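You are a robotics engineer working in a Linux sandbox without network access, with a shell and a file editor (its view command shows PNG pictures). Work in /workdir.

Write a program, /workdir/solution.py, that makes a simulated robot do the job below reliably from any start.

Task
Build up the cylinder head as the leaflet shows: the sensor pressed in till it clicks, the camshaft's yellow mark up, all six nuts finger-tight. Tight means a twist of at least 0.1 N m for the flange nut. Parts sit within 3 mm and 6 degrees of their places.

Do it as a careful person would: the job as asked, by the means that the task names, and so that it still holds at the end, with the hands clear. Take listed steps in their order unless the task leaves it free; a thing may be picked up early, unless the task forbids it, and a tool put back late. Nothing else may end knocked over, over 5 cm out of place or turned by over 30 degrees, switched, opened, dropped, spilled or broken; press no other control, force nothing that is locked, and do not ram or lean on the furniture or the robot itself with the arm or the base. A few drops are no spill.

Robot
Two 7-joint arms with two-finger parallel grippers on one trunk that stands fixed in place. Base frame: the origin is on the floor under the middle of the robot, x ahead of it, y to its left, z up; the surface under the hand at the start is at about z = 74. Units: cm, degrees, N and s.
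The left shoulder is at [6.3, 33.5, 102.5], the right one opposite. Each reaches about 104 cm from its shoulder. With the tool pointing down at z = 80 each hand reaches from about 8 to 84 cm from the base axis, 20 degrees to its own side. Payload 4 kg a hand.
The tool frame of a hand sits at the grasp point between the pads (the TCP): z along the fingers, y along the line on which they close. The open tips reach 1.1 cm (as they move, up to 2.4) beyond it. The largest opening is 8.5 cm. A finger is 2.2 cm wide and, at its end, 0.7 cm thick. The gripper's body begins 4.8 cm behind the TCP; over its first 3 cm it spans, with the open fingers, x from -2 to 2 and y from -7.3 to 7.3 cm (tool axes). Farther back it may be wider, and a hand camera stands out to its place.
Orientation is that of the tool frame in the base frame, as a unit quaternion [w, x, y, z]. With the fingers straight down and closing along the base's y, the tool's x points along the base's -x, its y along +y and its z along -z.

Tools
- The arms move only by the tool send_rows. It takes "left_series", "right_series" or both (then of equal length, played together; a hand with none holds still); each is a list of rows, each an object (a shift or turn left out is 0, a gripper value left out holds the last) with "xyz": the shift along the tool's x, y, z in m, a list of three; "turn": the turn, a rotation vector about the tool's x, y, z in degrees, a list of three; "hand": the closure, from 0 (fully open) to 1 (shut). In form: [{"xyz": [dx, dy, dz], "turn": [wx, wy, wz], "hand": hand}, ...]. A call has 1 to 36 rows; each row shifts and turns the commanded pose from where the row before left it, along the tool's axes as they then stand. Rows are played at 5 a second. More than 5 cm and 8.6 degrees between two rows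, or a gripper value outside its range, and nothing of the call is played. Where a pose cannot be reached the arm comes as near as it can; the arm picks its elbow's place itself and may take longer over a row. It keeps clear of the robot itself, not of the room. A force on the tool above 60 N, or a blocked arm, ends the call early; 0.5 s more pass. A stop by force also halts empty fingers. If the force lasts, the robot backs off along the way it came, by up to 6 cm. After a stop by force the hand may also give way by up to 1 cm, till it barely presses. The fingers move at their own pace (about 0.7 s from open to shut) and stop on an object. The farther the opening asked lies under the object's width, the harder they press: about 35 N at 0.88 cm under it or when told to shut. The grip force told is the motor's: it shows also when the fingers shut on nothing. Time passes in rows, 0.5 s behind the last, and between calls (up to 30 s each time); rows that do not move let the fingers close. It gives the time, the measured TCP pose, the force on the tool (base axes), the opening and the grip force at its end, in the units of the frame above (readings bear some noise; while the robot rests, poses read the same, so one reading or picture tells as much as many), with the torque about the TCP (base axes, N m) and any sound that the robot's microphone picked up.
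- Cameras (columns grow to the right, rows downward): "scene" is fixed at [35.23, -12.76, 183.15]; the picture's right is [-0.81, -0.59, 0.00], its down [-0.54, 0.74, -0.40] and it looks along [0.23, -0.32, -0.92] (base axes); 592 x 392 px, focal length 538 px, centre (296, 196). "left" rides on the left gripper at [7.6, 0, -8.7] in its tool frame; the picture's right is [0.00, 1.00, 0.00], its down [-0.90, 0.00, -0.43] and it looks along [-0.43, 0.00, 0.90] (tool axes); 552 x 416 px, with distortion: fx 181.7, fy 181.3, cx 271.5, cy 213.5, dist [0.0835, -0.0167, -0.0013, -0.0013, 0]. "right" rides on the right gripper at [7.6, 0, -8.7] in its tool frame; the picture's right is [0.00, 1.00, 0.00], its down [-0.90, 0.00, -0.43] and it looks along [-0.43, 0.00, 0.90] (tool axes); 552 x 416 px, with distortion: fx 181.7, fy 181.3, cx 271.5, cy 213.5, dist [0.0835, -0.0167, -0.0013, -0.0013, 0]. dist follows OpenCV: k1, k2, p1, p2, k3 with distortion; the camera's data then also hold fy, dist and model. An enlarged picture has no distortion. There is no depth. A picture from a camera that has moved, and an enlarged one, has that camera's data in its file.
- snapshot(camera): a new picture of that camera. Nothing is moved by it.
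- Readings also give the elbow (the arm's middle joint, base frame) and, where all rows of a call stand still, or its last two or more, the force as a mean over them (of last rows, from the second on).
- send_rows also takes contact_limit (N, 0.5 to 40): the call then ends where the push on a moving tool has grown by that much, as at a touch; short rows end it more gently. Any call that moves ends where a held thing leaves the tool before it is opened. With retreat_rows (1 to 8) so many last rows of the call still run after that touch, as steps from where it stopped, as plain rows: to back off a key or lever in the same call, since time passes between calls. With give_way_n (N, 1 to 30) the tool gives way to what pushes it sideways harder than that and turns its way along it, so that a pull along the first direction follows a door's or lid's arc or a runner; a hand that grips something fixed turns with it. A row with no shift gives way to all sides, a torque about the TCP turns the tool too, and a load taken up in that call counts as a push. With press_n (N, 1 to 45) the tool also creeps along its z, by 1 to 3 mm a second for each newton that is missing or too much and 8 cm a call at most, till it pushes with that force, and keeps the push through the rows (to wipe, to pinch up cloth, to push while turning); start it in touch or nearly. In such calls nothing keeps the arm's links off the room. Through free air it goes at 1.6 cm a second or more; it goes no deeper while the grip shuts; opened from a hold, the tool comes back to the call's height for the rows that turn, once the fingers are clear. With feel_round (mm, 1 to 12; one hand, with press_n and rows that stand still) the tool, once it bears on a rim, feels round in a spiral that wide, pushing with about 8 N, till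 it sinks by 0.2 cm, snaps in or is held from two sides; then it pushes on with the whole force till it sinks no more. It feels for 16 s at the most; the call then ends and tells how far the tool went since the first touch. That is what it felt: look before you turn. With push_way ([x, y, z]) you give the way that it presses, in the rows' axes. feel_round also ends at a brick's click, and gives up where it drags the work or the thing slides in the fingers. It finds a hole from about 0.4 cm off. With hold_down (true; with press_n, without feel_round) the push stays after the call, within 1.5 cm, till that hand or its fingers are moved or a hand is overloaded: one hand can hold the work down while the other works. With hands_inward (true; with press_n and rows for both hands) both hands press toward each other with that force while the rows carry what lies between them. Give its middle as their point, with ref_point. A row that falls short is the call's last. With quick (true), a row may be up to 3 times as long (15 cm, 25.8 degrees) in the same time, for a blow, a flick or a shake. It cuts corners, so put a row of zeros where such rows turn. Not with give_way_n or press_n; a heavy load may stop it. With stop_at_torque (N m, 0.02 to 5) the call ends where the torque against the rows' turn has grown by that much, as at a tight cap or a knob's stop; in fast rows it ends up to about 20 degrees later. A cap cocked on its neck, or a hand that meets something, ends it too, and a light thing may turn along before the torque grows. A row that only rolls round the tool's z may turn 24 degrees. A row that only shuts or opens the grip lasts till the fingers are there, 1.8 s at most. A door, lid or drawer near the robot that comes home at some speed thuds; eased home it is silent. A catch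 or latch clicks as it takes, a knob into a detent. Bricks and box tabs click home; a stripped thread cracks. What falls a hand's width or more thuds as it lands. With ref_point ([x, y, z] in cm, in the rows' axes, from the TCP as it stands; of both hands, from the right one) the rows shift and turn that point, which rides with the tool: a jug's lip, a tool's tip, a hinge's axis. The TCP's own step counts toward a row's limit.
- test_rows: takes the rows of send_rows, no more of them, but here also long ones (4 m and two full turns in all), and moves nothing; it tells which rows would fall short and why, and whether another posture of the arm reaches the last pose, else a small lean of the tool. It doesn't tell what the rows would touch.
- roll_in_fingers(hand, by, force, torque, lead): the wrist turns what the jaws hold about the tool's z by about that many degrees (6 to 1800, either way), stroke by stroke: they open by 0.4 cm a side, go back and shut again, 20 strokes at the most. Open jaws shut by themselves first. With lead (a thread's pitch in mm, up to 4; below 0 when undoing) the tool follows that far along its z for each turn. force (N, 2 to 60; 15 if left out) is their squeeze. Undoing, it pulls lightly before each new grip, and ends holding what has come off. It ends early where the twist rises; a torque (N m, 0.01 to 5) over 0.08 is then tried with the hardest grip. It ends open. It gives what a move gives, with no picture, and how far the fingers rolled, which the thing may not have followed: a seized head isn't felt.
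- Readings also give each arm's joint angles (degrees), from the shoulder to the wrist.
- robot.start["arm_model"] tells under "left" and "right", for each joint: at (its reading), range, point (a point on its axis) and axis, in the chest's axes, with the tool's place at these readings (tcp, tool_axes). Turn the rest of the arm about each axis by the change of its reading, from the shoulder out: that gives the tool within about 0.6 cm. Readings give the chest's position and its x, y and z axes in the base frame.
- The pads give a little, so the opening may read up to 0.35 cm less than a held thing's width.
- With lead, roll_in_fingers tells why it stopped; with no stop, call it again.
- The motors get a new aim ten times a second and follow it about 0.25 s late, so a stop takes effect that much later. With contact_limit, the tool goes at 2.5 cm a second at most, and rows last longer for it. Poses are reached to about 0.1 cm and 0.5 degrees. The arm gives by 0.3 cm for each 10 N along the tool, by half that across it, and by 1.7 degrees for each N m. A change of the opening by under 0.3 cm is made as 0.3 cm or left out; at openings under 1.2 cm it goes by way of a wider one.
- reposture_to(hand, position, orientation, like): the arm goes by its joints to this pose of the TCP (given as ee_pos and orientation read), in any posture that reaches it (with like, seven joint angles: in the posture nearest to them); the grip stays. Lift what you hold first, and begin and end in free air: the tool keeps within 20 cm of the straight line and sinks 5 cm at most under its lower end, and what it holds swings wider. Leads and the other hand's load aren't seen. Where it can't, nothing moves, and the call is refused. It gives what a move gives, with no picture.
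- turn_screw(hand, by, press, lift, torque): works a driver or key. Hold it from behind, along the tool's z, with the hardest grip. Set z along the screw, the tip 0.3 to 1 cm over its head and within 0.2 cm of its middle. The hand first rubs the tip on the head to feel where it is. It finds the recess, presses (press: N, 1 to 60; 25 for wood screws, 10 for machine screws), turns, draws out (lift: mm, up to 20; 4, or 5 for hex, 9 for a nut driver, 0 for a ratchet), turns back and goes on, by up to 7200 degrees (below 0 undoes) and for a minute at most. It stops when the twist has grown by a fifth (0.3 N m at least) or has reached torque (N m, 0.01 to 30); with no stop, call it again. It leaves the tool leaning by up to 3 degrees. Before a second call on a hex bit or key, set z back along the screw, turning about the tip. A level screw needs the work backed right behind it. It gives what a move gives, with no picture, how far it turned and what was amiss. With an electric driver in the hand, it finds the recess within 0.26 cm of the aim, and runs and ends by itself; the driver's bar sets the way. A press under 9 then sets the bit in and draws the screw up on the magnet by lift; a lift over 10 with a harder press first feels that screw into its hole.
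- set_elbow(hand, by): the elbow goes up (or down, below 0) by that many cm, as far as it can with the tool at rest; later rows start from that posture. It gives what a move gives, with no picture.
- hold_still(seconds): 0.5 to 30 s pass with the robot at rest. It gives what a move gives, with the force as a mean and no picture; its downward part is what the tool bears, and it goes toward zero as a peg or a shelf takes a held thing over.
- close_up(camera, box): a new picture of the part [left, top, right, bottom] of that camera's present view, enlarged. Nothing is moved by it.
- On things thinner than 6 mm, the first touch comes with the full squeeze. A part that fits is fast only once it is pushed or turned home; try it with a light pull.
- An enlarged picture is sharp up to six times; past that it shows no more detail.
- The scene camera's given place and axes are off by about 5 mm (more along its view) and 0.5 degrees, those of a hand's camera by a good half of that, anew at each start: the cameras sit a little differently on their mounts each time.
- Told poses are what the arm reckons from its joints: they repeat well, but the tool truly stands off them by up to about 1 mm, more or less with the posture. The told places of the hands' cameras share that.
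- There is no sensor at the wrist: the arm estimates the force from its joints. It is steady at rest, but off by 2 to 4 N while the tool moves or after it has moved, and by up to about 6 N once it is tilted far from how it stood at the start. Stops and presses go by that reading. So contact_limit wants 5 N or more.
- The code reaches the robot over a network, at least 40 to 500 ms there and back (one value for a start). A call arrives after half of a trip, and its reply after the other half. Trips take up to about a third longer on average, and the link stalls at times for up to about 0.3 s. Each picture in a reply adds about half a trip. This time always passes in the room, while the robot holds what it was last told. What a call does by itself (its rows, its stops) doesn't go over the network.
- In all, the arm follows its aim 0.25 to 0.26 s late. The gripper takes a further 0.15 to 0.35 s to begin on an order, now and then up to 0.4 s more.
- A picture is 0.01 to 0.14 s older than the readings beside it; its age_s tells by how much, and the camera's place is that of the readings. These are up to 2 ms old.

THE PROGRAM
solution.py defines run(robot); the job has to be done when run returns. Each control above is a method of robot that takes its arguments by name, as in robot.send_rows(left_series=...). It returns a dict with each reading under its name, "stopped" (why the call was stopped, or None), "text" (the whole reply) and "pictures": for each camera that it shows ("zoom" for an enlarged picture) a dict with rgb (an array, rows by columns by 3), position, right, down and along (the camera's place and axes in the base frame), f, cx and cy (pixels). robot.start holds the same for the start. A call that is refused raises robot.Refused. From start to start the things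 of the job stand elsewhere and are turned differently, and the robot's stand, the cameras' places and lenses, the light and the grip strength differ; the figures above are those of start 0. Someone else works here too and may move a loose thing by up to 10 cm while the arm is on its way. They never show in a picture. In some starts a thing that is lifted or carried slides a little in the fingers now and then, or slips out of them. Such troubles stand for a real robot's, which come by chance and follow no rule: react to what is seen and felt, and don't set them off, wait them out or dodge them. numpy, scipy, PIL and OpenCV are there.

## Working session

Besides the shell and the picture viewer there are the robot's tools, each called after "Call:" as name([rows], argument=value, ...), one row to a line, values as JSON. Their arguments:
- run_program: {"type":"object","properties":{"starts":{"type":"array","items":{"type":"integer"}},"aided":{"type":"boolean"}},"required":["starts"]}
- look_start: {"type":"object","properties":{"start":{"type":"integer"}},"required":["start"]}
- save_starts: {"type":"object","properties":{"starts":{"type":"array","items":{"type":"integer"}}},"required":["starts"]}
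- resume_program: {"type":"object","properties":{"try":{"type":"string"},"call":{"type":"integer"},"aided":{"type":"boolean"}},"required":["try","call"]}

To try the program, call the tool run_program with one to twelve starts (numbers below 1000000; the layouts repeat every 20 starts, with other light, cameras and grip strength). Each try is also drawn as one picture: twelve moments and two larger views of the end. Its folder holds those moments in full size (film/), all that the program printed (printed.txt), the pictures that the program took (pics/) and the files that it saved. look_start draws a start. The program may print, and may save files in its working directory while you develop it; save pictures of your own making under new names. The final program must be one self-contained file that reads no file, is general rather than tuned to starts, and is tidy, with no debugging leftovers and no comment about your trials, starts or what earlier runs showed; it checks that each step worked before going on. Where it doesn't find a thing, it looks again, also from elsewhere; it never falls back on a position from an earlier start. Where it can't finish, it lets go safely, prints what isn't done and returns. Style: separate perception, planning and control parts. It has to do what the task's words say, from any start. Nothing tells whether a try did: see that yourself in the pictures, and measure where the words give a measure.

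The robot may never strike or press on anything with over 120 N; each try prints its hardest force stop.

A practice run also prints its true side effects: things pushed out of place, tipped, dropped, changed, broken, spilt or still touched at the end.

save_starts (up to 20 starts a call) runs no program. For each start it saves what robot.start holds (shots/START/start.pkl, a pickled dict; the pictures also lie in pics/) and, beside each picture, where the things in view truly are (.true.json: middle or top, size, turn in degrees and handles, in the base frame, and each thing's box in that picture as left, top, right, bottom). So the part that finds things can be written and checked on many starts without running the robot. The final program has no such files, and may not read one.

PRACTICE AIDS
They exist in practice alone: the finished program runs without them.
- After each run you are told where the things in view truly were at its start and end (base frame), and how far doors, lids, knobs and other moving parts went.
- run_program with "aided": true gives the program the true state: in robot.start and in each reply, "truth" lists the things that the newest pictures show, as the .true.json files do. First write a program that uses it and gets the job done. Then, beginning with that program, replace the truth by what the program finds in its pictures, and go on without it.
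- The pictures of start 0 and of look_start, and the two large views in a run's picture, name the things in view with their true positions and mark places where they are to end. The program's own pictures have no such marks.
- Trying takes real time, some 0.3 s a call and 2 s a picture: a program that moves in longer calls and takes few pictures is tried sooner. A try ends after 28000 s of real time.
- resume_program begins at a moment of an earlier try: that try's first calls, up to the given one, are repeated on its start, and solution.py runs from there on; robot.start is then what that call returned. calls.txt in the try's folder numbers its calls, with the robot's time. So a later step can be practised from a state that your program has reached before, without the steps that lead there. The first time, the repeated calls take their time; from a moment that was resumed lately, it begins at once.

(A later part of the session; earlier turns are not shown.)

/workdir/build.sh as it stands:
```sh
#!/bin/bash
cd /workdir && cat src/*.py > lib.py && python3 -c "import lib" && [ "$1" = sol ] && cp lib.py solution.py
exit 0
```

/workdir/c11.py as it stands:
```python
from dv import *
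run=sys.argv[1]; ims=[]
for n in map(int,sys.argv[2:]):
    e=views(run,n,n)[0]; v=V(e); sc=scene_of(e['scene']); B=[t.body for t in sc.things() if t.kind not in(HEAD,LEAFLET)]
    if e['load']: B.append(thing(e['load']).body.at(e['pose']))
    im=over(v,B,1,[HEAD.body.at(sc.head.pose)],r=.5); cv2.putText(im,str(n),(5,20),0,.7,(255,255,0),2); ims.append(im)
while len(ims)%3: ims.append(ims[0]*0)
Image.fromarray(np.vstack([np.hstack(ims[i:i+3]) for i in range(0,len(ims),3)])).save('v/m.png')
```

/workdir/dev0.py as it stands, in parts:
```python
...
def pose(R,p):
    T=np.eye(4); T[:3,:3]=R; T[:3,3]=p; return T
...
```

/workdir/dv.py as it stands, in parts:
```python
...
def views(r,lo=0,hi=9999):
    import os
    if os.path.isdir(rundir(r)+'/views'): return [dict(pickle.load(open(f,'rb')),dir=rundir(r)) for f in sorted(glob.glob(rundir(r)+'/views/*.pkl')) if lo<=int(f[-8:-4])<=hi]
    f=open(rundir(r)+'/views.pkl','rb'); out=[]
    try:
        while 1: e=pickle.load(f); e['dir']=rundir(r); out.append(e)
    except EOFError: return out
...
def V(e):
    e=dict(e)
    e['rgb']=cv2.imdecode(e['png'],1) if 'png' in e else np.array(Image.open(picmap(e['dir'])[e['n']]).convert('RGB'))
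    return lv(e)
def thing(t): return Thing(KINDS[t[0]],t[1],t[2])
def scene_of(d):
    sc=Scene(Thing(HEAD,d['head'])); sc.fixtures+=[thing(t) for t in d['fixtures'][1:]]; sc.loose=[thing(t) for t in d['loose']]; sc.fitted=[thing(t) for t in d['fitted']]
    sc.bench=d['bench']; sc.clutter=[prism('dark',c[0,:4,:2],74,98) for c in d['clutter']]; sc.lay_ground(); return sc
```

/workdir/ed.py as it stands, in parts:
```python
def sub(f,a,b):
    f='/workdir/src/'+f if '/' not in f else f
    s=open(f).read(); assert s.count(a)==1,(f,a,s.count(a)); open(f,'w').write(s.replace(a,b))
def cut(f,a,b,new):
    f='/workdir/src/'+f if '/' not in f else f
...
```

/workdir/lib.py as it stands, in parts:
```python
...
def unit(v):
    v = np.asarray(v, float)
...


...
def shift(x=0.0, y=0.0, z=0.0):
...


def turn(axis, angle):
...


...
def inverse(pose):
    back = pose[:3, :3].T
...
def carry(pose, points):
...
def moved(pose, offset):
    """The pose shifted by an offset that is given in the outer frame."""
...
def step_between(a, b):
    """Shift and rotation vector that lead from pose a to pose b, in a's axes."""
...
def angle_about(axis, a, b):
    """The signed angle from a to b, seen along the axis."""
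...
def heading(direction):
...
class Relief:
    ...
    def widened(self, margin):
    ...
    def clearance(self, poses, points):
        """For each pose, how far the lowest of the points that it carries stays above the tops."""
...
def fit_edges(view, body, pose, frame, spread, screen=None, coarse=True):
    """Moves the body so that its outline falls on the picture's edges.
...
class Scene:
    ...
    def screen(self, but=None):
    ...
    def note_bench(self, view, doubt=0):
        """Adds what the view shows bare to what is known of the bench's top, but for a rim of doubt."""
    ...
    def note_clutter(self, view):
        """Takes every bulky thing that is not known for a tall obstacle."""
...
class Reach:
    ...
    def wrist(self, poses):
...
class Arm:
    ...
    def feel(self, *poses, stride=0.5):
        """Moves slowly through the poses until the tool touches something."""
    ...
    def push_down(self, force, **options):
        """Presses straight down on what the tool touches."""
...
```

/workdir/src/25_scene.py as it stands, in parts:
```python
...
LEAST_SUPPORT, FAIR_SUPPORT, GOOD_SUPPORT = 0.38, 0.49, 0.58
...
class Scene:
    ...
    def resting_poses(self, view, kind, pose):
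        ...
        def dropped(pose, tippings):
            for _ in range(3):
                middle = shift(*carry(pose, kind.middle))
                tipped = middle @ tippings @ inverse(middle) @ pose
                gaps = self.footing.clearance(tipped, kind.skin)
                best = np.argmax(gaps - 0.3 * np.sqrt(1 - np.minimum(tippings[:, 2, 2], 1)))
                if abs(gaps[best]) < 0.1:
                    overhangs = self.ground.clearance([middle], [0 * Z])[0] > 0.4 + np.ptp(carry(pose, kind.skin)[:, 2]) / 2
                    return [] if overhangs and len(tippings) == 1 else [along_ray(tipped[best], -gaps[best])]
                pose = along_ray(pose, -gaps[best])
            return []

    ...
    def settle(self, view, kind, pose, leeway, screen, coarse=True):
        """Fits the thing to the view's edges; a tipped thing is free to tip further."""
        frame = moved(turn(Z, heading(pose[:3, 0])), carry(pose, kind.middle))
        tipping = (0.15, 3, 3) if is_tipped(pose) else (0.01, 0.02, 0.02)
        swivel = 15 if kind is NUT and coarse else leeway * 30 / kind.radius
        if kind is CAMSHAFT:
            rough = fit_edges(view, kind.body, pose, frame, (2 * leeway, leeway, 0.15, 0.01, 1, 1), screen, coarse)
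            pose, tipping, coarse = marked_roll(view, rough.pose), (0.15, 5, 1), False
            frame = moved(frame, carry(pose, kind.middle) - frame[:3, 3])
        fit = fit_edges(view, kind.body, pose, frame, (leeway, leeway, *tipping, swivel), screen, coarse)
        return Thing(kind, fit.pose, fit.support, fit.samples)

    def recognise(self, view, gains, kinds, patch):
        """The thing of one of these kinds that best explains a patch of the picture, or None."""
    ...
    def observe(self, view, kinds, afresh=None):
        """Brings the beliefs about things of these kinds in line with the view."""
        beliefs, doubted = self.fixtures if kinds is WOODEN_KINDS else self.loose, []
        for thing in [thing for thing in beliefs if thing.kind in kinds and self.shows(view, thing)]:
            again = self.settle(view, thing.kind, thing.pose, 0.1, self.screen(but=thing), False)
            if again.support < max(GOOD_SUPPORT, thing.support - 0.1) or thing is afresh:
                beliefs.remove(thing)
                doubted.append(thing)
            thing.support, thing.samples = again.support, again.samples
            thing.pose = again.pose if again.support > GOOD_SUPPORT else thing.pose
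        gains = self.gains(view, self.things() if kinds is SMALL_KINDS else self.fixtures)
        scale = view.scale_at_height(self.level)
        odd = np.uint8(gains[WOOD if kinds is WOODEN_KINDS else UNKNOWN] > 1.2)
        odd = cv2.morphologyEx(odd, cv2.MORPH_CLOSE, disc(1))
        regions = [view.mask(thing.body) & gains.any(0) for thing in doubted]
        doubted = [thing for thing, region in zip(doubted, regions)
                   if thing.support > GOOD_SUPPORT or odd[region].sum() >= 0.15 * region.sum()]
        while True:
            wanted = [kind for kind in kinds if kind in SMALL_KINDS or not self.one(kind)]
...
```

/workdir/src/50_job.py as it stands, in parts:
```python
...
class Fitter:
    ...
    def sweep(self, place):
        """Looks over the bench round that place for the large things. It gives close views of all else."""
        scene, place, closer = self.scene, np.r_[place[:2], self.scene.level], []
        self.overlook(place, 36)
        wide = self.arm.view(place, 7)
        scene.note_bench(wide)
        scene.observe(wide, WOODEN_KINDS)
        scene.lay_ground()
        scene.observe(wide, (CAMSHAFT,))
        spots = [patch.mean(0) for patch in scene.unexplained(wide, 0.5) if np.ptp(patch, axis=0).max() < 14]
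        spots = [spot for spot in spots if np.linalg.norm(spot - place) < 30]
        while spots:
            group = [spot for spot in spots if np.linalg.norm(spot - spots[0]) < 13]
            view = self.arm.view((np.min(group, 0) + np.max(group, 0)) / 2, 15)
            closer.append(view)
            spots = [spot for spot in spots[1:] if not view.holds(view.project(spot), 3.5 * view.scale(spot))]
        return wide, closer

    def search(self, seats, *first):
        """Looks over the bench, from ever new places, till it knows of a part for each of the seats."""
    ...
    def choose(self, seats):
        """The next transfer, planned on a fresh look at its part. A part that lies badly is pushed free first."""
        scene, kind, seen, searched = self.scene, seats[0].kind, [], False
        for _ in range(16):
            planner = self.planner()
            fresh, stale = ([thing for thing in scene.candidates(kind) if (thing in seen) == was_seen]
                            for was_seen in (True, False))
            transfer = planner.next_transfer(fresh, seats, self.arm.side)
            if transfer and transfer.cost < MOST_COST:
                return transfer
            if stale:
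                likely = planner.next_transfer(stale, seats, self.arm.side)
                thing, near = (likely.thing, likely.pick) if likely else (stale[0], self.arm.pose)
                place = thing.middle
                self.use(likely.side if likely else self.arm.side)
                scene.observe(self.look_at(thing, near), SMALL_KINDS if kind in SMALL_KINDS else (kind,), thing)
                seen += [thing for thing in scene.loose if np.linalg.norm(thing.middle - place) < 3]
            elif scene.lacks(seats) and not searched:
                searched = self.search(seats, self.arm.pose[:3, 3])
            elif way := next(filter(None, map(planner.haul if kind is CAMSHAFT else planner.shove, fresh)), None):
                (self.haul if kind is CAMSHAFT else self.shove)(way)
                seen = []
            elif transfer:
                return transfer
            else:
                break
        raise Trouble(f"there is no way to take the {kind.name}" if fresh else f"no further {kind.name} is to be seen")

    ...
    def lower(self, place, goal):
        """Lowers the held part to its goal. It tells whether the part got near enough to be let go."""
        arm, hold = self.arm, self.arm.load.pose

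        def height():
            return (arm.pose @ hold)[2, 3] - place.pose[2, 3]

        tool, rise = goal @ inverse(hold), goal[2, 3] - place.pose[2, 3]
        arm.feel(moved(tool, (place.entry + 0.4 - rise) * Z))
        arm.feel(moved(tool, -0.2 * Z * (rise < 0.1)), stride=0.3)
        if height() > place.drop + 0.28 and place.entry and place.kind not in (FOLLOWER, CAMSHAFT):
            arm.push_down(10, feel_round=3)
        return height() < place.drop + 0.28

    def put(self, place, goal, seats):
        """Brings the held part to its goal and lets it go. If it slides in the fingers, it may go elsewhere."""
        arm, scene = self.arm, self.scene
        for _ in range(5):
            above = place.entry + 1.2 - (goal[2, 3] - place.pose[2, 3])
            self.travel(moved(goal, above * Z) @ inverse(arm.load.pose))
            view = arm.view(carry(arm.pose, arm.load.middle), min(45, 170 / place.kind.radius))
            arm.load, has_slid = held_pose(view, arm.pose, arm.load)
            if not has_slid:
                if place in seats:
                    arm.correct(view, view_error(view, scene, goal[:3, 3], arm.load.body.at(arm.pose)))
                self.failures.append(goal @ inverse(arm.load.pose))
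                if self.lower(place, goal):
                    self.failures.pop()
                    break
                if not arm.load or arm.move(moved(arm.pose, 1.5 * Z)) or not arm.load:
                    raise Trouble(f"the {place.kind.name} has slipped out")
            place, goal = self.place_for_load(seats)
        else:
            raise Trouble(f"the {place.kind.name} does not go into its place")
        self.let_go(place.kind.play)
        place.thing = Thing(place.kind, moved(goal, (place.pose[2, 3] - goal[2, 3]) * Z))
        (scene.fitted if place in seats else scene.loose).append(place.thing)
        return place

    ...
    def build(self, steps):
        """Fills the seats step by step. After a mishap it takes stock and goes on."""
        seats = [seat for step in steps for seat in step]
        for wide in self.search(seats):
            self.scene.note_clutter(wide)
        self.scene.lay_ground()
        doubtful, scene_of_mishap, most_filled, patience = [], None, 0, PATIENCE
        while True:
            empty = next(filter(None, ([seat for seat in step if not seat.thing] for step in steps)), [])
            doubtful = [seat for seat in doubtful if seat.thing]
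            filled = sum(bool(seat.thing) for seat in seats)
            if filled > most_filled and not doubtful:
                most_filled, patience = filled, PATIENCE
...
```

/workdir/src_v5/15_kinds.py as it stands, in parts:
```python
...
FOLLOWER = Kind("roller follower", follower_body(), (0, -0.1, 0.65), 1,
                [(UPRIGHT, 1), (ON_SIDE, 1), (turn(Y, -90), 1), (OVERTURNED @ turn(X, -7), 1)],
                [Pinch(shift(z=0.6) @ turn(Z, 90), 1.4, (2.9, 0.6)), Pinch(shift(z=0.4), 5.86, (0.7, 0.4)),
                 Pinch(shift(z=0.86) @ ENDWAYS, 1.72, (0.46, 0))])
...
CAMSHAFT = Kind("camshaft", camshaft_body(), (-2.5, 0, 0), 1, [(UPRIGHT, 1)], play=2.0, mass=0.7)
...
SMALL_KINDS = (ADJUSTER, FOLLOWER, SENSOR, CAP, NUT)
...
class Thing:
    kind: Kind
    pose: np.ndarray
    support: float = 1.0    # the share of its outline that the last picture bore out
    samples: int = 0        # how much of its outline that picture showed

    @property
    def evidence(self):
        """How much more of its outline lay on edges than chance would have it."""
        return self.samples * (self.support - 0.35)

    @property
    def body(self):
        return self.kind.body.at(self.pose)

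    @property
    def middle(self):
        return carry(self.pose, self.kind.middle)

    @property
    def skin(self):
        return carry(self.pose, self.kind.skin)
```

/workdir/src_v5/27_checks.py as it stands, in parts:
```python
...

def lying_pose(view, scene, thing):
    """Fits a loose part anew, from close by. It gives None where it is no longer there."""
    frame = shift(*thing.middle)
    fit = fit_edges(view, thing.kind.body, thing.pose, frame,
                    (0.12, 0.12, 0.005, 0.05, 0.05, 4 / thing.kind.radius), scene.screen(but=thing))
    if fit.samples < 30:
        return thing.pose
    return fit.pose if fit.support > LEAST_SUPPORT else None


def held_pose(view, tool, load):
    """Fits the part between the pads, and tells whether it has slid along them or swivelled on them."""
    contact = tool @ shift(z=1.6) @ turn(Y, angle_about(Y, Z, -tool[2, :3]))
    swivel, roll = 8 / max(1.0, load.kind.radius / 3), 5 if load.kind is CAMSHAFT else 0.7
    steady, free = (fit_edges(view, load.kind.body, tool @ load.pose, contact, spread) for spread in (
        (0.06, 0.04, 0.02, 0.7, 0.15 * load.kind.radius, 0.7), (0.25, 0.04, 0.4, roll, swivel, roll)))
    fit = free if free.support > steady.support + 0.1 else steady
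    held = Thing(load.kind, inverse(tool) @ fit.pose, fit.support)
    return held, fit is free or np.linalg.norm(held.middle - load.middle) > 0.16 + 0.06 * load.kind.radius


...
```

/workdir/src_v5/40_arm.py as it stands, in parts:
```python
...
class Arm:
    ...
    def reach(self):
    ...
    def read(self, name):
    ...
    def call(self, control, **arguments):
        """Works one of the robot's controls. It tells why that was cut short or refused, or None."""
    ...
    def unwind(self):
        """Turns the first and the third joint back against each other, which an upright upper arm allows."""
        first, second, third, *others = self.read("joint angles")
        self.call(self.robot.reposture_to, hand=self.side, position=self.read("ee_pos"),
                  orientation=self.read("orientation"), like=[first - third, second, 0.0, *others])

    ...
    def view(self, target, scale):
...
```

```bash
cd /workdir && ls runs | tr '\n' ' ' | cut -c1-1500; echo; grep -v -e reposture -e set_elbow runs/026_start55/log.txt | sed -n 1,200p | awk '{n=substr($0,2,4)+0; if(n>=44&&n<=75)print}' | cut -c1-200 | head -40; df -h /workdir | tail -1; free -m
```

```text
002_start0 004_start3 005_start3 006_start3 007_start3 008_start3 009_start3 010_start3 011_start3 012_start3 013_start0 013_start16 013_start3 013_start4 014_start3 015_start20 015_start24 015_start26 015_start27 015_start32 015_start36 015_start37 015_start38 016_start0 016_start10 017_start10 018_start10 019_start1 019_start11 019_start13 019_start14 019_start15 019_start19 019_start2 019_start5 019_start8 019_start9 020_start40 020_start43 020_start44 020_start46 020_start47 020_start50 020_start52 020_start56 020_start57 020_start58 021_start58 022_start43 022_start46 022_start50 023_start56 024_start58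 025_start31 025_start44 025_start47 025_start64 026_start41 026_start42 026_start45 026_start48 026_start49 026_start51 026_start53 026_start54 026_start55 026_start59 026_start64 026_start78 

[  44   71.2]   PUT adjuster seat [-7.0, -2.2, 5.0]
[  46   73.5]   head s 0.71 785 [0.0, -0.02, -0.05, 0.0, 0.0, -0.01]
[  46   73.5]   offset r [0.06, 0.03, 0.08]
[  46   73.5]   seated s 0.68 [0.02, -0.01, 0.05, -0.07, -0.19, 0.01]
[  48   77.2]   looked adjuster[-28.23, -13.1, 2.45] up[-0.0, 0.0, 1.0] s0.56 => ['adjuster[-28.54, -13.7, 1.6] up[0.0, 0.0, 1.0] s0.69']
[  48   77.2] TAKE r adjuster[-28.54, -13.7, 1.6] up[0.0, 0.0, 1.0] s0.69 cost 2.09 w 1.2 lean 15 15 hold [-0.39, -0.0, 4.31] -> [3.5, -2.2, 5.79]
[  51   82.0]   lying [0.64, 0.45, 0.0, -0.0, -0.01, 0.31] s 0.67 132
[  55   88.1]   held w 1.2 F [-0.1, -0.8, -0.2] M [0.05, 0.02, 0.0]
[  57   91.5]   inhand  s 0.63 [-0.03, 0.01, -0.01, -0.71, 0.05, -0.2] true-fit [0.54, -0.01, -0.82] tilt 0
[  57   91.5]   head s 0.78 372 [0.02, 0.01, 0.03, -0.0, -0.0, -0.05]
[  57   91.5]   offset r [0.04, 0.01, 0.04]
[  59   95.5]    . send_rows r 9 {'contact_limit': 6.0} [4.19, -2.19, 10.48] F [0.1, -0.1, 1.4] w 1.2 stopped in row 9 (right hand): the force on the tool changed 
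[  59   95.5]   lower True [-0.04, 0.0, 0.41]
[  61   97.8]   PUT adjuster seat [3.5, -2.2, 5.0]
[  63  100.3]   head s 0.69 833 [0.02, -0.01, -0.04, 0.0, -0.0, 0.01]
[  63  100.3]   head s 0.69 836 [0.02, -0.01, -0.04, 0.0, -0.0, 0.01]
[  63  100.3]   offset r [0.02, 0.02, 0.09]
[  63  100.3]   seated s 0.26 [-0.04, -0.06, -0.56, -0.93, -0.29, 0.0]
[  65  103.0]   head s 0.81 764 [-0.02, 0.01, 0.0, -0.01, 0.0, 0.04]
[  65  103.0]   offset r [0.03, 0.01, 0.09]
[  65  103.0]   seated s 0.38 [0.01, -0.02, 0.05, -0.01, -0.05, -0.02]
[  67  106.4]   head s 0.81 844 [0.0, -0.01, 0.02, -0.02, -0.01, -0.02]
[  67  106.4]   offset r [0.03, 0.01, 0.07]
[  67  106.4]   seated s 0.47 [0.14, -0.09, 0.3, 12.99, 8.77, 3.35]
[  67  106.4] TROUBLE inspect the lash adjuster does not sit in its place
[  70  110.0]   backed off [6.46, -6.0, 19.53] load False
[  74  112.2]   swept [5.89, -5.97] 2
/dev/vda        252G  2.8G   79G   4% /
               total        used        free      shared  buff/cache   available
Mem:            3984         284        3783          13          81        3700
Swap:              0           0           0
```

```bash
cd /workdir && export OMP_NUM_THREADS=1 OPENBLAS_NUM_THREADS=1 && python3 - <<'E'
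from ed import *
sub('50_job.py','''        wide = self.arm.view(place, 7)
        scene.note_bench(wide)''','''        unread = self.arm.view(place, 7)
        wide = copy(unread)
        scene.note_bench(wide)''')
sub('50_job.py','        return wide, closer','        return unread, closer')
sub('50_job.py','            self.scene.note_clutter(wide)','            self.scene.note_clutter(copy(wide))')
sub('50_job.py','                searched = self.search(seats, self.arm.pose[:3, 3])','                searched = bool(self.search(seats, self.arm.pose[:3, 3]))')
sub('40_arm.py','''        first, second, third, *others = self.read("joint angles")
        self.call(self.robot.reposture_to, hand=self.side, position=self.read("ee_pos"),
                  orientation=self.read("orientation"), like=[first - third, second, 0.0, *others])''','''        reach, angles = self.reach, self.read("joint angles")
        first = -reach.sign * heading(reach.wrist(self.pose) - reach.shoulder)
        self.call(self.robot.reposture_to, hand=self.side, position=self.read("ee_pos"),
                  orientation=self.read("orientation"), like=[first, 0, 0, angles[3], 0, angles[5], 0])''')
E
./build.sh; grep -h reposture runs/026_*/log.txt | cut -c1-260 | head -12; python3 c11.py 026_start55 48 51 57 63 65 67
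```

```text
[   4   15.8]    . reposture r 0 {'hand': 'right', 'position': [20.0, -61.04, 111.51], 'orientation': [0.002, 0.852, -0.523, 0.001], 'like': [-35.0, -23.7, 0.0, 95.5, 22.7, 91.7, -28.9]} [19.97, -60.99, 111.54] F [-1.3, -1.6, 0.1] w 8.51  
[  56   98.2]    . reposture r 0 {'hand': 'right', 'position': [19.89, -61.15, 111.42], 'orientation': [0.0, 0.853, -0.522, -0.001], 'like': [-63.599999999999994, -0.9, 0.0, 94.7, 0.6, 86.1, 0.6]} [57.66, -46.29, 37.42] F [-1.1, -1.9, -1.0] w 8.51  
[  90  162.3]    . reposture l 0 {'hand': 'left', 'position': [19.86, 60.85, 111.81], 'orientation': [-0.001, 0.853, 0.522, 0.0], 'like': [-62.9, -1.6, 0.0, 94.6, 1.0, 86.7, -0.1]} [-64.32, -46.29, 37.8] F [1.7, -0.8, 0.9] w 8.51  
[ 147  261.4]    . reposture r 0 {'hand': 'right', 'position': [19.76, -60.89, 111.81], 'orientation': [0.003, 0.852, -0.524, 0.0], 'like': [-57.99999999999999, -5.9, 0.0, 95.3, 5.8, 86.8, -5.6]} [57.39, -46.43, 37.85] F [-1.3, -0.3, 1.4] w 8.51  
[  46   87.2]    . reposture r 0 {'hand': 'right', 'position': [19.96, -61.01, 111.6], 'orientation': [0.002, 0.853, -0.522, -0.001], 'like': [-61.8, -2.6, 0.0, 95.1, 2.3, 86.3, -1.3]} [67.52, -46.03, 37.64] F [1.5, 0.8, 0.8] w 8.53  
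[   2    6.8]    . reposture l 0 {'hand': 'left', 'position': [20.0, 60.94, 111.57], 'orientation': [0.0, 0.853, 0.522, 0.0], 'like': [-63.0, -1.4, 0.0, 94.8, 0.9, 86.3, -0.2]} [20.02, 60.92, 111.58] F [-0.6, 0.3, -0.1] w 8.5  
[   5   18.2]    . reposture r 0 {'hand': 'right', 'position': [20.0, -61.02, 111.48], 'orientation': [-0.001, 0.853, -0.522, -0.002], 'like': [-62.8, -1.8, 0.0, 95.0, 1.4, 86.3, -0.3]} [20.0, -61.01, 111.5] F [-1.6, 0.6, 0.5] w 8.5  
[   8   23.1]    . reposture r 0 {'hand': 'right', 'position': [20.0, -61.01, 111.5], 'orientation': [-0.001, 0.853, -0.521, -0.001], 'like': [-63.2, -1.2, 0.0, 94.8, 0.8, 86.3, 0.3]} [48.46, -102.25, 37.74] F [-1.5, 0.7, 0.5] w 8.5  
[   2    9.8]    . reposture l 0 {'hand': 'left', 'position': [20.07, 61.08, 111.43], 'orientation': [0.002, 0.854, 0.521, 0.0], 'like': [-63.0, -1.6, 0.0, 95.1, 1.0, 86.1, 0.2]} [20.06, 61.06, 111.42] F [-0.7, 1.5, -0.1] w 8.53  
[   5   17.9]    . reposture r 0 {'hand': 'right', 'position': [20.03, -61.0, 111.48], 'orientation': [0.001, 0.853, -0.522, 0.0], 'like': [-19.6, -34.4, 0.0, 95.5, 31.7, 98.3, -42.4]} [20.07, -61.0, 111.48] F [-0.6, 0.6, 1.2] w 8.53  
[   2    9.8]    . reposture l 0 {'hand': 'left', 'position': [19.94, 60.98, 111.43], 'orientation': [0.002, 0.853, 0.522, 0.001], 'like': [-63.5, -1.3, 0.0, 95.0, 0.5, 86.0, 0.4]} [19.96, 60.96, 111.44] F [0.9, -1.5, -0.7] w 8.53  
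[   5   17.4]    . reposture r 0 {'hand': 'right', 'position': [20.01, -61.02, 111.45], 'orientation': [0.001, 0.854, -0.521, 0.003], 'like': [-63.0, -1.5, 0.0, 95.2, 0.9, 85.8, 0.1]} [20.04, -61.01, 111.45] F [-0.6, 1.8, -1.3] w 8.53  
```

View /workdir/v/m.png

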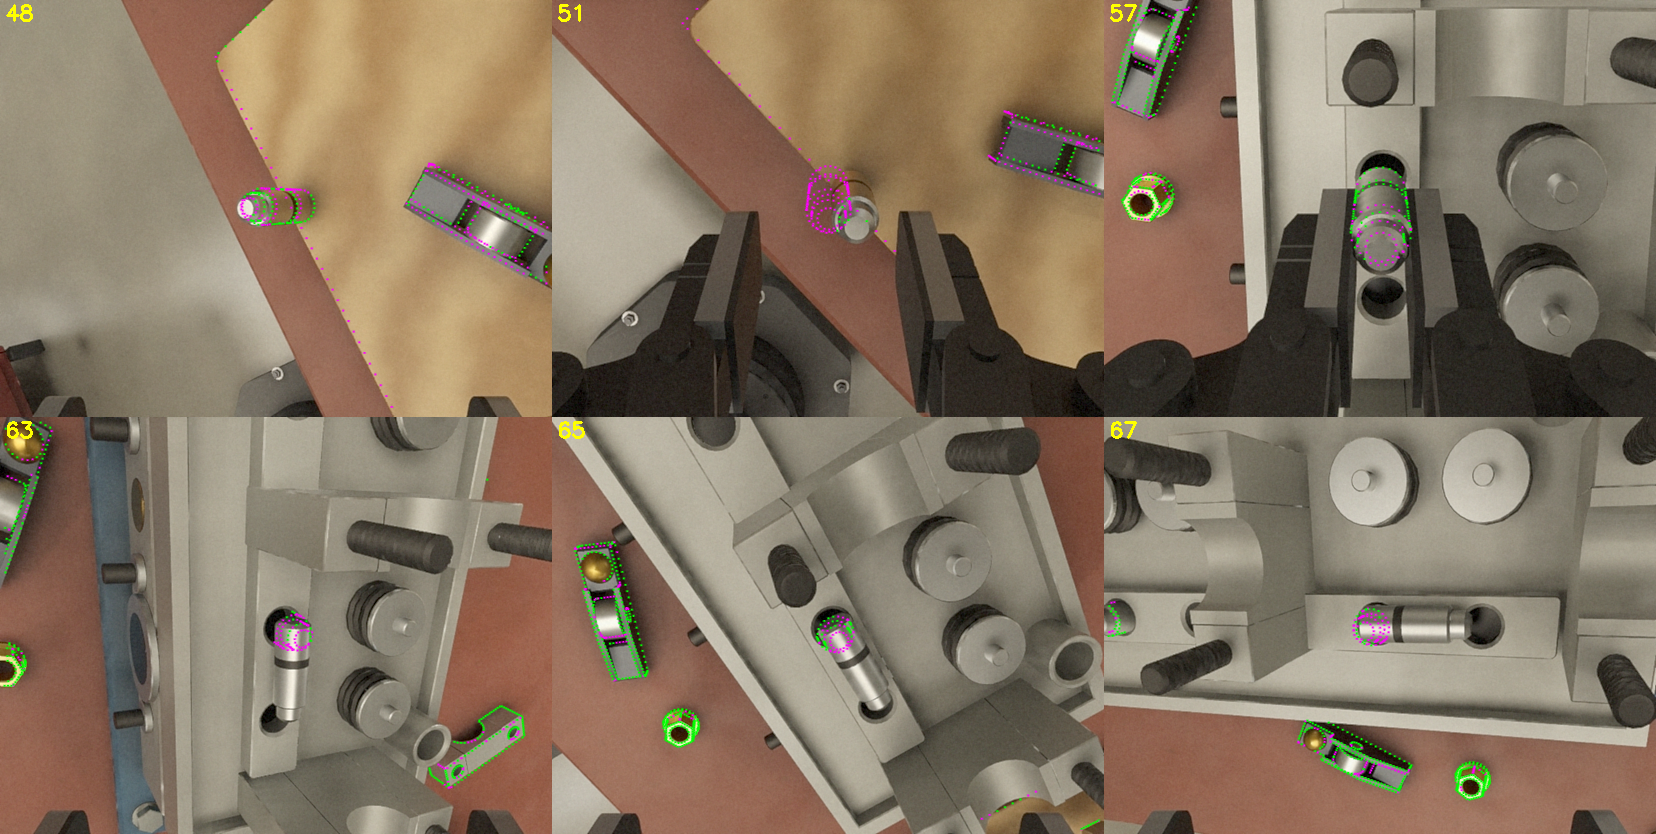

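```bash
cd /workdir && export OMP_NUM_THREADS=1 OPENBLAS_NUM_THREADS=1 && cat > d1.py <<'E'
from dv import *
np.set_printoptions(suppress=True,precision=2,linewidth=200)
run='026_start55'
e48,e51,e57=[views(run,n,n)[0] for n in (48,51,57)]
sc=scene_of(e51['scene']); HH=lambda p:carry(inverse(sc.head.pose),p).round(2)
t=min(sc.loose,key=lambda t:np.linalg.norm(HH(t.middle)-[-28.5,-13.7,1.6]))
v48,v51,v57=V(e48),V(e51),V(e57)
for rise in np.arange(-1.2,1.9,.3):
    ray=t.middle-v48.eye; p=moved(t.pose,ray*rise/ray[2]); out=[]
    for v in (v48,v51):
        f=fit_edges(v,t.kind.body,p,shift(*carry(p,t.kind.middle)),(.12,.12,.005,.05,.05,2),sc.screen(but=t))
        out.append(f"s{f.support:.2f}/{f.samples} {(f.pose-p)[:2,3]}")
    print(round(rise,1),out)
load=thing(e57['load']); tool=e57['pose']
ray=unit(carry(tool,load.middle)-v57.eye)
contact = tool @ shift(z=1.6) @ turn(Y, angle_about(Y, Z, -tool[2, :3]))
for d in np.arange(-1.6,1.3,.4):
    p=moved(tool@load.pose,ray*d); out=[]
    for spread in ((0.06, 0.04, 0.02, 0.7, 0.15 * load.kind.radius, 0.7), (0.25, 0.04, 0.4, .7, 8, .7)):
        f=fit_edges(v57,load.kind.body,p,contact,spread)
        out.append(f"s{f.support:.2f}/{f.samples} {carry(inverse(tool)@f.pose,load.kind.middle)-load.middle} {step_between(p,f.pose)[3:]}")
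    print(round(d,1),out)
E
python3 d1.py
```

```text
-1.2 ['s0.53/125 [-0.08 -0.01]', 's0.12/145 [ 0.08 -0.31]']
-0.9 ['s0.59/128 [-0.08 -0.02]', 's0.10/147 [-0.02 -0.16]']
-0.6 ['s0.62/129 [-0.11 -0.07]', 's0.16/145 [-0.13 -0.24]']
-0.3 ['s0.62/128 [-0.09 -0.04]', 's0.15/145 [-0.23 -0.1 ]']
0.0 ['s0.70/128 [ 0.01 -0.01]', 's0.15/145 [-0.33  0.05]']
0.3 ['s0.81/131 [ 0.   -0.05]', 's0.68/136 [ 0.35 -0.48]']
0.6 ['s0.81/134 [ 0.   -0.05]', 's0.80/139 [ 0.19 -0.32]']
0.9 ['s0.78/149 [ 0.   -0.05]', 's0.80/150 [ 0.09 -0.16]']
1.2 ['s0.78/146 [ 0.   -0.05]', 's0.81/150 [-0.01  0.  ]']
1.5 ['s0.74/149 [ 0.01 -0.05]', 's0.82/149 [-0.11  0.17]']
1.8 ['s0.73/146 [ 0.01 -0.05]', 's0.89/148 [-0.21  0.33]']
-1.6 ['s0.81/124 [ 0.83  0.02 -1.34] [-0.51 -0.43 -0.08]', 's0.74/136 [ 0.58 -0.   -0.98] [ 0.23  0.08 -0.01]']
-1.2 ['s0.73/126 [ 0.6   0.   -1.01] [0.09 0.05 0.02]', 's0.71/142 [ 0.52 -0.   -0.9 ] [ 0.26  0.02 -0.01]']
-0.8 ['s0.73/135 [ 0.37 -0.   -0.69] [0.21 0.04 0.  ]', 's0.73/137 [ 0.47 -0.   -0.82] [ 0.29 -0.02 -0.01]']
-0.4 ['s0.70/133 [ 0.18  0.   -0.34] [-0.15 -0.19  0.02]', 's0.73/131 [ 0.42 -0.   -0.74] [ 0.27 -0.06  0.02]']
-0.0 ['s0.63/140 [-0.03  0.01 -0.01] [-0.49 -0.55  0.01]', 's0.71/131 [ 0.13  0.01 -0.29] [ 1.42 -0.63 -0.03]']
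0.4 ['s0.58/141 [-0.25  0.02  0.32] [-0.3  -0.44 -0.02]', 's0.72/132 [-0.01  0.01 -0.06] [ 1.49 -1.01 -0.01]']
0.8 ['s0.48/139 [-0.44  0.02  0.66] [ 0.35  0.38 -0.  ]', 's0.73/131 [-0.05  0.01 -0.  ] [ 1.56 -0.9  -0.03]']
1.2 ['s0.53/137 [-0.63  0.05  1.  ] [-0.13 -0.15  0.  ]', 's0.64/92 [-1.31  0.01  0.65] [-13.43  13.79  -0.09]']
```

```bash
cd /workdir && export OMP_NUM_THREADS=1 OPENBLAS_NUM_THREADS=1 && python3 - <<'E'
from ed import *
sub('15_kinds.py','''    samples: int = 0        # how much of its outline that picture showed
''','''    samples: int = 0        # how much of its outline that picture showed
    sight: tuple = (0, 0, -1)       # the direction in which it was seen
''')
sub('25_scene.py','''        return Thing(kind, fit.pose, fit.support, fit.samples)

    def recognise''','''        return Thing(kind, fit.pose, fit.support, fit.samples, unit(frame[:3, 3] - view.eye))

    def recognise''')
sub('25_scene.py','''            thing.pose = again.pose if again.support > GOOD_SUPPORT else thing.pose
''','''            if again.support > GOOD_SUPPORT:
                thing.pose, thing.sight = again.pose, again.sight
''')
sub('25_scene.py','''                    overhangs = self.ground.clearance([middle], [0 * Z])[0] > 0.4 + np.ptp(carry(pose, kind.skin)[:, 2]) / 2
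''','''                    under = self.ground.widened(0.3).clearance([middle], [0 * Z])[0]
                    overhangs = under > 0.4 + np.ptp(carry(pose, kind.skin)[:, 2]) / 2
''')
cut('27_checks.py','def lying_pose','def held_pose','''def lying_pose(view, scene, thing):
    """Fits a loose part anew, from close by. It gives None where it is no longer there.

    A part that seems to have moved may only rest a step higher or lower than the last view suggested.
    """
    screen, spread, found = scene.screen(but=thing), (0.12, 0.12, 0.005, 0.05, 0.05, 4 / thing.kind.radius), []
    for rise in (0, 0.85, -0.85):
        guess = Thing(thing.kind, moved(thing.pose, np.multiply(thing.sight, rise / thing.sight[2])))
        fit = fit_edges(view, thing.kind.body, guess.pose, shift(*guess.middle), spread, screen)
        if fit.samples < 30 and not rise:
            return thing.pose
        off = np.linalg.norm(carry(fit.pose, thing.kind.middle) - guess.middle)
        if fit.support > LEAST_SUPPORT and scene.footing.clearance([fit.pose], thing.kind.skin)[0] > -0.4 - (not rise):
            found.append((fit.support - off - 0.15 * bool(rise), fit.pose))
            if off < 0.3 and fit.support > FAIR_SUPPORT:
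                break
    return max(found, key=lambda option: option[0], default=(0, None))[1]


''')
cut('50_job.py','''        if height() > place.drop + 0.28 and place.entry''','    def put(','''        if height() > highest and place.entry and place.kind not in (FOLLOWER, CAMSHAFT):
            arm.push_down(10, feel_round=3)
        return height() < highest

''')
sub('50_job.py','''        arm.feel(moved(tool, (place.entry + 0.4 - rise) * Z))
''','''        highest = min(place.drop + 0.28, max(rise + 0.3, place.entry - 1.3)) if place.entry else rise + 1.0
        arm.feel(moved(tool, (place.entry + 0.4 - rise) * Z))
''')
E
./build.sh; cat > d2.py <<'E'
from dv import *
np.set_printoptions(suppress=True,precision=2,linewidth=200)
run='026_start55'
e48,e51,e57=[views(run,n,n)[0] for n in (48,51,57)]
sc=scene_of(e51['scene']); HH=lambda p:carry(inverse(sc.head.pose),p).round(2)
t=min(sc.loose,key=lambda t:np.linalg.norm(HH(t.middle)-[-28.5,-13.7,1.6]))
t.sight=unit(t.middle-V(e48).eye)
print(HH(carry(lying_pose(V(e51),sc,t),t.kind.middle)))
sc=scene_of(e48['scene']);t=min(sc.loose,key=lambda t:np.linalg.norm(HH(t.middle)-[-28.5,-13.7,1.6]))
sc.observe(V(e48),SMALL_KINDS,t)
print([(HH(x.middle),x.support) for x in sc.loose if np.linalg.norm(x.middle-t.middle)<3])
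E
python3 d2.py
```

```text
[-28.12 -13.16   2.45]
[(array([-28.25, -13.27,   2.45]), np.float64(0.7671232876712328))]
```

Call:
run_program(starts=[61,62,65,69,73,75,84,98], aided=true)

```text
start 61: the program ran to its end; ended at 987 s after 373 calls; force stops 0; side effects: none; picture: runs/027_start61/film.png
truly, at the start (base frame, cm): lash adjuster middle [55.6, 2.0, 75.8], turned 35.0 degrees; roller follower middle [61.6, 39.7, 74.9], turned -119.0 degrees; lash adjuster middle [72.3, 34.9, 75.8], turned -56.0 degrees; roller follower middle [78.9, 26.6, 74.9], turned 131.0 degrees; lash adjuster middle [58.6, 31.6, 76.7], turned 37.0 degrees; roller follower middle [83.5, 9.3, 74.9], turned -72.0 degrees; lash adjuster middle [57.0, 12.8, 74.6], turned -97.0 degrees; roller follower middle [53.3, 13.2, 74.9], turned -138.0 degrees; camshaft middle [67.2, -26.3, 78.1], turned 180.0 degrees; bearing cap middle [83.2, -2.6, 74.9], turned -16.0 degrees; bearing cap middle [69.5, -42.1, 74.9], turned 45.0 degrees; bearing cap middle [60.0, -38.9, 74.9], turned -136.0 degrees; flange nut middle [53.5, -35.4, 74.6], turned -53.0 degrees; flange nut middle [71.6, -51.6, 74.6], turned -175.0 degrees; flange nut middle [57.5, -44.5, 74.6], turned -90.0 degrees; flange nut middle [73.7, -47.8, 74.6], turned -2.0 degrees
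truly, at the end (base frame, cm): lash adjuster middle [63.8, 0.0, 80.8], turned 125.0 degrees; roller follower middle [66.0, 0.0, 83.1], turned -90.0 degrees; lash adjuster middle [63.8, -10.5, 80.8], turned -145.0 degrees; roller follower middle [66.0, -10.5, 83.1], turned -90.0 degrees; lash adjuster middle [63.8, 3.4, 80.8], turned -56.0 degrees; roller follower middle [65.9, -7.0, 83.1], turned -90.0 degrees; lash adjuster middle [63.8, -7.0, 80.8], turned -106.0 degrees; roller follower middle [65.9, 3.5, 83.1], turned -90.0 degrees; camshaft middle [67.2, -26.3, 78.1], turned 180.0 degrees; bearing cap middle [83.2, -2.6, 74.9], turned -16.0 degrees; bearing cap middle [69.5, -42.1, 74.9], turned 45.0 degrees; bearing cap middle [60.0, -38.9, 74.9], turned -136.0 degrees; flange nut middle [53.5, -35.4, 74.6], turned -53.0 degrees; flange nut middle [71.6, -51.6, 74.6], turned -175.0 degrees; flange nut middle [57.5, -44.5, 74.6], turned -90.0 degrees; flange nut middle [73.7, -47.8, 74.6], turned -2.0 degrees
Giving up: there is no way to take the sensor. Not done: 1 x sensor, 1 x camshaft, 3 x bearing cap, 6 x flange nut

start 62: the program ran to its end; ended at 2041 s after 465 calls; force stops 0; side effects: none; picture: runs/027_start62/film.png
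truly, at the start (base frame, cm): lash adjuster middle [65.5, 24.3, 74.6], turned -2.0 degrees; roller follower middle [53.6, 14.5, 74.9], turned -160.0 degrees; lash adjuster middle [62.8, 39.8, 76.7], turned 100.0 degrees; roller follower middle [51.2, 35.2, 74.9], turned 21.0 degrees; lash adjuster middle [54.2, 23.9, 75.8], turned 157.0 degrees; roller follower middle [57.8, 1.9, 74.9], turned -3.0 degrees; lash adjuster middle [61.4, 28.9, 76.7], turned 121.0 degrees; roller follower middle [77.6, 37.5, 74.9], turned 5.0 degrees; camshaft middle [73.7, -17.3, 78.1], turned -164.0 degrees; bearing cap middle [82.5, 11.1, 74.9], turned 175.0 degrees; bearing cap middle [63.0, -33.4, 74.9], turned -162.0 degrees; bearing cap middle [68.6, -33.0, 74.9], turned 19.0 degrees; flange nut middle [79.8, -27.6, 74.6], turned -121.0 degrees; flange nut middle [57.5, -23.9, 74.6], turned -113.0 degrees; flange nut middle [53.2, 0.7, 74.6], turned 163.0 degrees; flange nut middle [52.8, -7.6, 74.6], turned 96.0 degrees
truly, at the end (base frame, cm): lash adjuster middle [63.8, 10.0, 80.8], turned -32.0 degrees; roller follower middle [65.9, 10.0, 83.1], turned -90.0 degrees; lash adjuster middle [63.8, 13.5, 80.8], turned 5.0 degrees; roller follower middle [66.0, 3.0, 83.1], turned -90.0 degrees; lash adjuster middle [63.8, 3.0, 80.8], turned -168.0 degrees; roller follower middle [65.9, -0.5, 83.1], turned -90.0 degrees; lash adjuster middle [63.8, -0.5, 80.8], turned 38.0 degrees; roller follower middle [65.9, 13.5, 83.1], turned -90.0 degrees; camshaft middle [66.0, 7.8, 85.3], turned -90.0 degrees; bearing cap middle [66.0, 17.0, 86.2], turned 90.0 degrees; bearing cap middle [66.0, 6.6, 86.2], turned -90.0 degrees; bearing cap middle [66.0, -4.0, 86.2], turned 90.0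 degrees; flange nut middle [63.6, -4.0, 87.6], turned -102.0 degrees; flange nut middle [68.4, -4.0, 87.6], turned -90.0 degrees; flange nut middle [68.4, 6.5, 87.6], turned -159.0 degrees; flange nut middle [63.6, 17.0, 87.6], turned 106.0 degrees

start 65: the program ran to its end; ended at 1845 s after 459 calls; force stops 0; side effects: none; picture: runs/027_start65/film.png
truly, at the start (base frame, cm): lash adjuster middle [51.4, 63.9, 75.8], turned -34.0 degrees; roller follower middle [34.1, 78.0, 74.9], turned 170.0 degrees; lash adjuster middle [35.8, 42.6, 75.8], turned 96.0 degrees; roller follower middle [63.4, 59.0, 74.9], turned 86.0 degrees; lash adjuster middle [64.1, 51.0, 75.8], turned -143.0 degrees; roller follower middle [51.3, 35.8, 74.9], turned 72.0 degrees; lash adjuster middle [24.8, 73.8, 75.8], turned -136.0 degrees; roller follower middle [24.2, 59.7, 75.6], turned -84.0 degrees; camshaft middle [73.2, 29.0, 78.1], turned -135.0 degrees; bearing cap middle [82.1, 2.7, 74.9], turned 114.0 degrees; bearing cap middle [96.4, 26.0, 74.9], turned -154.0 degrees; bearing cap middle [75.0, 45.6, 74.9], turned -47.0 degrees; flange nut middle [57.6, 27.8, 74.6], turned 38.0 degrees; flange nut middle [69.4, 50.6, 74.6], turned -59.0 degrees; flange nut middle [75.9, 20.6, 74.6], turned -128.0 degrees; flange nut middle [72.2, 17.5, 74.6], turned -29.0 degrees
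truly, at the end (base frame, cm): lash adjuster middle [59.6, 37.7, 80.8], turned -108.0 degrees; roller follower middle [51.2, 49.1, 83.1], turned -45.0 degrees; lash adjuster middle [52.2, 45.1, 80.8], turned -157.0 degrees; roller follower middle [58.7, 41.7, 83.1], turned -45.0 degrees; lash adjuster middle [49.7, 47.6, 80.8], turned 155.0 degrees; roller follower middle [61.1, 39.1, 83.1], turned -45.0 degrees; lash adjuster middle [57.2, 40.2, 80.8], turned 125.0 degrees; roller follower middle [53.7, 46.6, 83.1], turned -45.0 degrees; camshaft middle [55.3, 45.1, 85.3], turned -45.0 degrees; bearing cap middle [56.2, 44.3, 86.2], turned 135.0 degrees; bearing cap middle [48.8, 51.7, 86.2], turned -45.0 degrees; bearing cap middle [63.6, 36.8, 86.2], turned -45.0 degrees; flange nut middle [65.3, 38.5, 87.6], turned 109.0 degrees; flange nut middle [57.9, 45.9, 87.6], turned -55.0 degrees; flange nut middle [47.1, 49.9, 87.6], turned -92.0 degrees; flange nut middle [61.9, 35.1, 87.6], turned -2.0 degrees

start 69: the program ran to its end; ended at 2173 s after 504 calls; force stops 0; side effects: none; picture: runs/027_start69/film.png
truly, at the start (base frame, cm): lash adjuster middle [75.6, -26.6, 75.8], turned 173.0 degrees; roller follower middle [61.0, -23.3, 75.8], turned 109.0 degrees; lash adjuster middle [44.1, -30.6, 75.8], turned 0.0 degrees; roller follower middle [59.8, -35.7, 75.7], turned 122.0 degrees; lash adjuster middle [62.9, -46.8, 75.8], turned -106.0 degrees; roller follower middle [49.0, -28.0, 74.9], turned 170.0 degrees; lash adjuster middle [66.3, -36.9, 75.8], turned 91.0 degrees; roller follower middle [39.3, -38.5, 74.9], turned 160.0 degrees; camshaft middle [35.3, -68.9, 78.1], turned 124.0 degrees; bearing cap middle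 [26.1, -90.0, 74.9], turned 153.0 degrees; bearing cap middle [51.8, -59.9, 74.9], turned 88.0 degrees; bearing cap middle [10.5, -72.3, 74.9], turned -59.0 degrees; flange nut middle [34.1, -42.8, 74.6], turned 111.0 degrees; flange nut middle [48.6, -67.4, 74.6], turned 115.0 degrees; flange nut middle [17.9, -68.6, 74.6], turned -132.0 degrees; flange nut middle [20.4, -55.5, 74.6], turned 59.0 degrees
truly, at the end (base frame, cm): roller follower middle [50.2, -43.1, 83.1], turned -135.0 degrees; lash adjuster middle [48.6, -41.6, 80.8], turned 48.0 degrees; roller follower middle [42.8, -50.6, 83.1], turned -135.0 degrees; lash adjuster middle [41.2, -49.0, 80.8], turned -58.0 degrees; roller follower middle [52.7, -40.6, 83.1], turned -134.0 degrees; lash adjuster middle [43.7, -46.5, 80.8], turned 121.0 degrees; roller follower middle [45.2, -48.1, 83.1], turned -135.0 degrees; camshaft middle [48.6, -44.7, 85.3], turned -135.0 degrees; bearing cap middle [47.7, -45.6, 86.2], turned -135.0 degrees; bearing cap middle [40.3, -53.1, 86.2], turned 45.0 degrees; bearing cap middle [55.2, -38.1, 86.2], turned 45.0 degrees; flange nut middle [56.9, -39.9, 87.6], turned 21.0 degrees; flange nut middle [46.0, -43.9, 87.6], turned 164.0 degrees; flange nut middle [38.6, -51.3, 87.6], turned -91.0 degrees; flange nut middle [49.4, -47.3, 87.6], turned 95.0 degrees; flange nut middle [53.5, -36.5, 87.6], turned 0.0 degrees

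start 73: the program ran to its end; ended at 2203 s after 542 calls; force stops 0; side effects: none; picture: runs/027_start73/film.png
truly, at the start (base frame, cm): lash adjuster middle [86.1, 29.9, 75.8], turned -126.0 degrees; roller follower middle [65.6, 17.2, 75.7], turned -81.0 degrees; lash adjuster middle [77.0, 17.4, 75.8], turned 133.0 degrees; roller follower middle [54.0, 6.1, 74.9], turned -178.0 degrees; lash adjuster middle [59.1, 46.6, 75.8], turned -12.0 degrees; roller follower middle [56.9, 7.8, 74.7], turned -179.0 degrees; lash adjuster middle [57.8, 43.1, 75.8], turned -107.0 degrees; roller follower middle [79.0, 0.0, 74.9], turned 140.0 degrees; camshaft middle [71.0, -21.3, 78.1], turned 175.0 degrees; bearing cap middle [69.4, -38.3, 74.9], turned 20.0 degrees; bearing cap middle [84.2, -33.1, 74.9], turned -39.0 degrees; bearing cap middle [62.7, -44.1, 74.9], turned 126.0 degrees; flange nut middle [52.8, -2.9, 74.6], turned -159.0 degrees; flange nut middle [54.2, -20.5, 74.6], turned 36.0 degrees; flange nut middle [64.7, -32.5, 74.6], turned 164.0 degrees; flange nut middle [53.6, -40.0, 74.6], turned 16.0 degrees
truly, at the end (base frame, cm): lash adjuster middle [63.8, -2.0, 80.8], turned -82.0 degrees; roller follower middle [66.0, 5.0, 83.1], turned -90.0 degrees; lash adjuster middle [63.8, -5.5, 80.8], turned 54.0 degrees; roller follower middle [66.0, 8.5, 83.1], turned -90.0 degrees; lash adjuster middle [63.8, 8.5, 80.8], turned -147.0 degrees; roller follower middle [66.0, -2.1, 83.1], turned -90.0 degrees; lash adjuster middle [63.8, 5.0, 80.8], turned 148.0 degrees; roller follower middle [66.0, -5.5, 83.1], turned -90.0 degrees; camshaft middle [66.0, 2.7, 85.3], turned -90.0 degrees; bearing cap middle [66.1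, 1.5, 86.2], turned 90.0 degrees; bearing cap middle [66.0, 12.0, 86.2], turned 90.0 degrees; bearing cap middle [66.0, -9.0, 86.2], turned 90.0 degrees; flange nut middle [63.6, 12.0, 87.6], turned -136.0 degrees; flange nut middle [68.4, 1.5, 87.6], turned 20.0 degrees; flange nut middle [63.6, -9.0, 87.6], turned -176.0 degrees; flange nut middle [68.4, 12.0, 87.6], turned -41.0 degrees

start 75: the program ran to its end; ended at 2107 s after 497 calls; force stops 0; side effects: none; picture: runs/027_start75/film.png
truly, at the start (base frame, cm): lash adjuster middle [52.5, 12.7, 75.8], turned 77.0 degrees; roller follower middle [55.6, 42.7, 74.9], turned -126.0 degrees; lash adjuster middle [52.8, 29.7, 76.7], turned 180.0 degrees; roller follower middle [76.7, 4.0, 74.9], turned 19.0 degrees; lash adjuster middle [76.9, 36.1, 75.8], turned -90.0 degrees; roller follower middle [55.8, 1.3, 74.9], turned 156.0 degrees; lash adjuster middle [62.6, 44.2, 75.8], turned -89.0 degrees; roller follower middle [58.6, 25.5, 75.8], turned 32.0 degrees; camshaft middle [68.5, -21.8, 78.1], turned 178.0 degrees; bearing cap middle [82.1, -13.1, 74.9], turned -65.0 degrees; bearing cap middle [55.2, -44.2, 74.9], turned 45.0 degrees; bearing cap middle [69.6, -44.0, 74.9], turned -28.0 degrees; flange nut middle [54.9, -4.8, 74.6], turned -68.0 degrees; flange nut middle [75.5, -37.3, 74.6], turned -82.0 degrees; flange nut middle [57.0, -33.4, 74.6], turned -38.0 degrees; flange nut middle [68.4, -30.5, 74.6], turned -11.0 degrees
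truly, at the end (base frame, cm): lash adjuster middle [63.8, 8.5, 80.8], turned 124.0 degrees; roller follower middle [66.0, 8.5, 83.1], turned -90.0 degrees; lash adjuster middle [63.8, -2.0, 80.8], turned -147.0 degrees; roller follower middle [66.0, -5.5, 83.1], turned -90.0 degrees; lash adjuster middle [63.8, 5.0, 80.8], turned -172.0 degrees; roller follower middle [65.9, -2.0, 83.1], turned -90.0 degrees; lash adjuster middle [63.8, -5.5, 80.8], turned 169.0 degrees; roller follower middle [65.9, 5.0, 83.1], turned -90.0 degrees; camshaft middle [66.0, 2.8, 85.3], turned -90.0 degrees; bearing cap middle [66.0, 12.0, 86.2], turned -90.0 degrees; bearing cap middle [66.0, -8.9, 86.2], turned 90.0 degrees; bearing cap middle [66.0, 1.5, 86.2], turned 90.0 degrees; flange nut middle [63.6, 12.0, 87.6], turned 44.0 degrees; flange nut middle [63.6, -9.0, 87.6], turned -40.0 degrees; flange nut middle [68.4, 1.5, 87.6], turned -39.0 degrees; flange nut middle [68.4, -9.0, 87.6], turned 14.0 degrees

start 84: the simulator could not run this start; take another

start 98: the simulator could not run this start; take another
```

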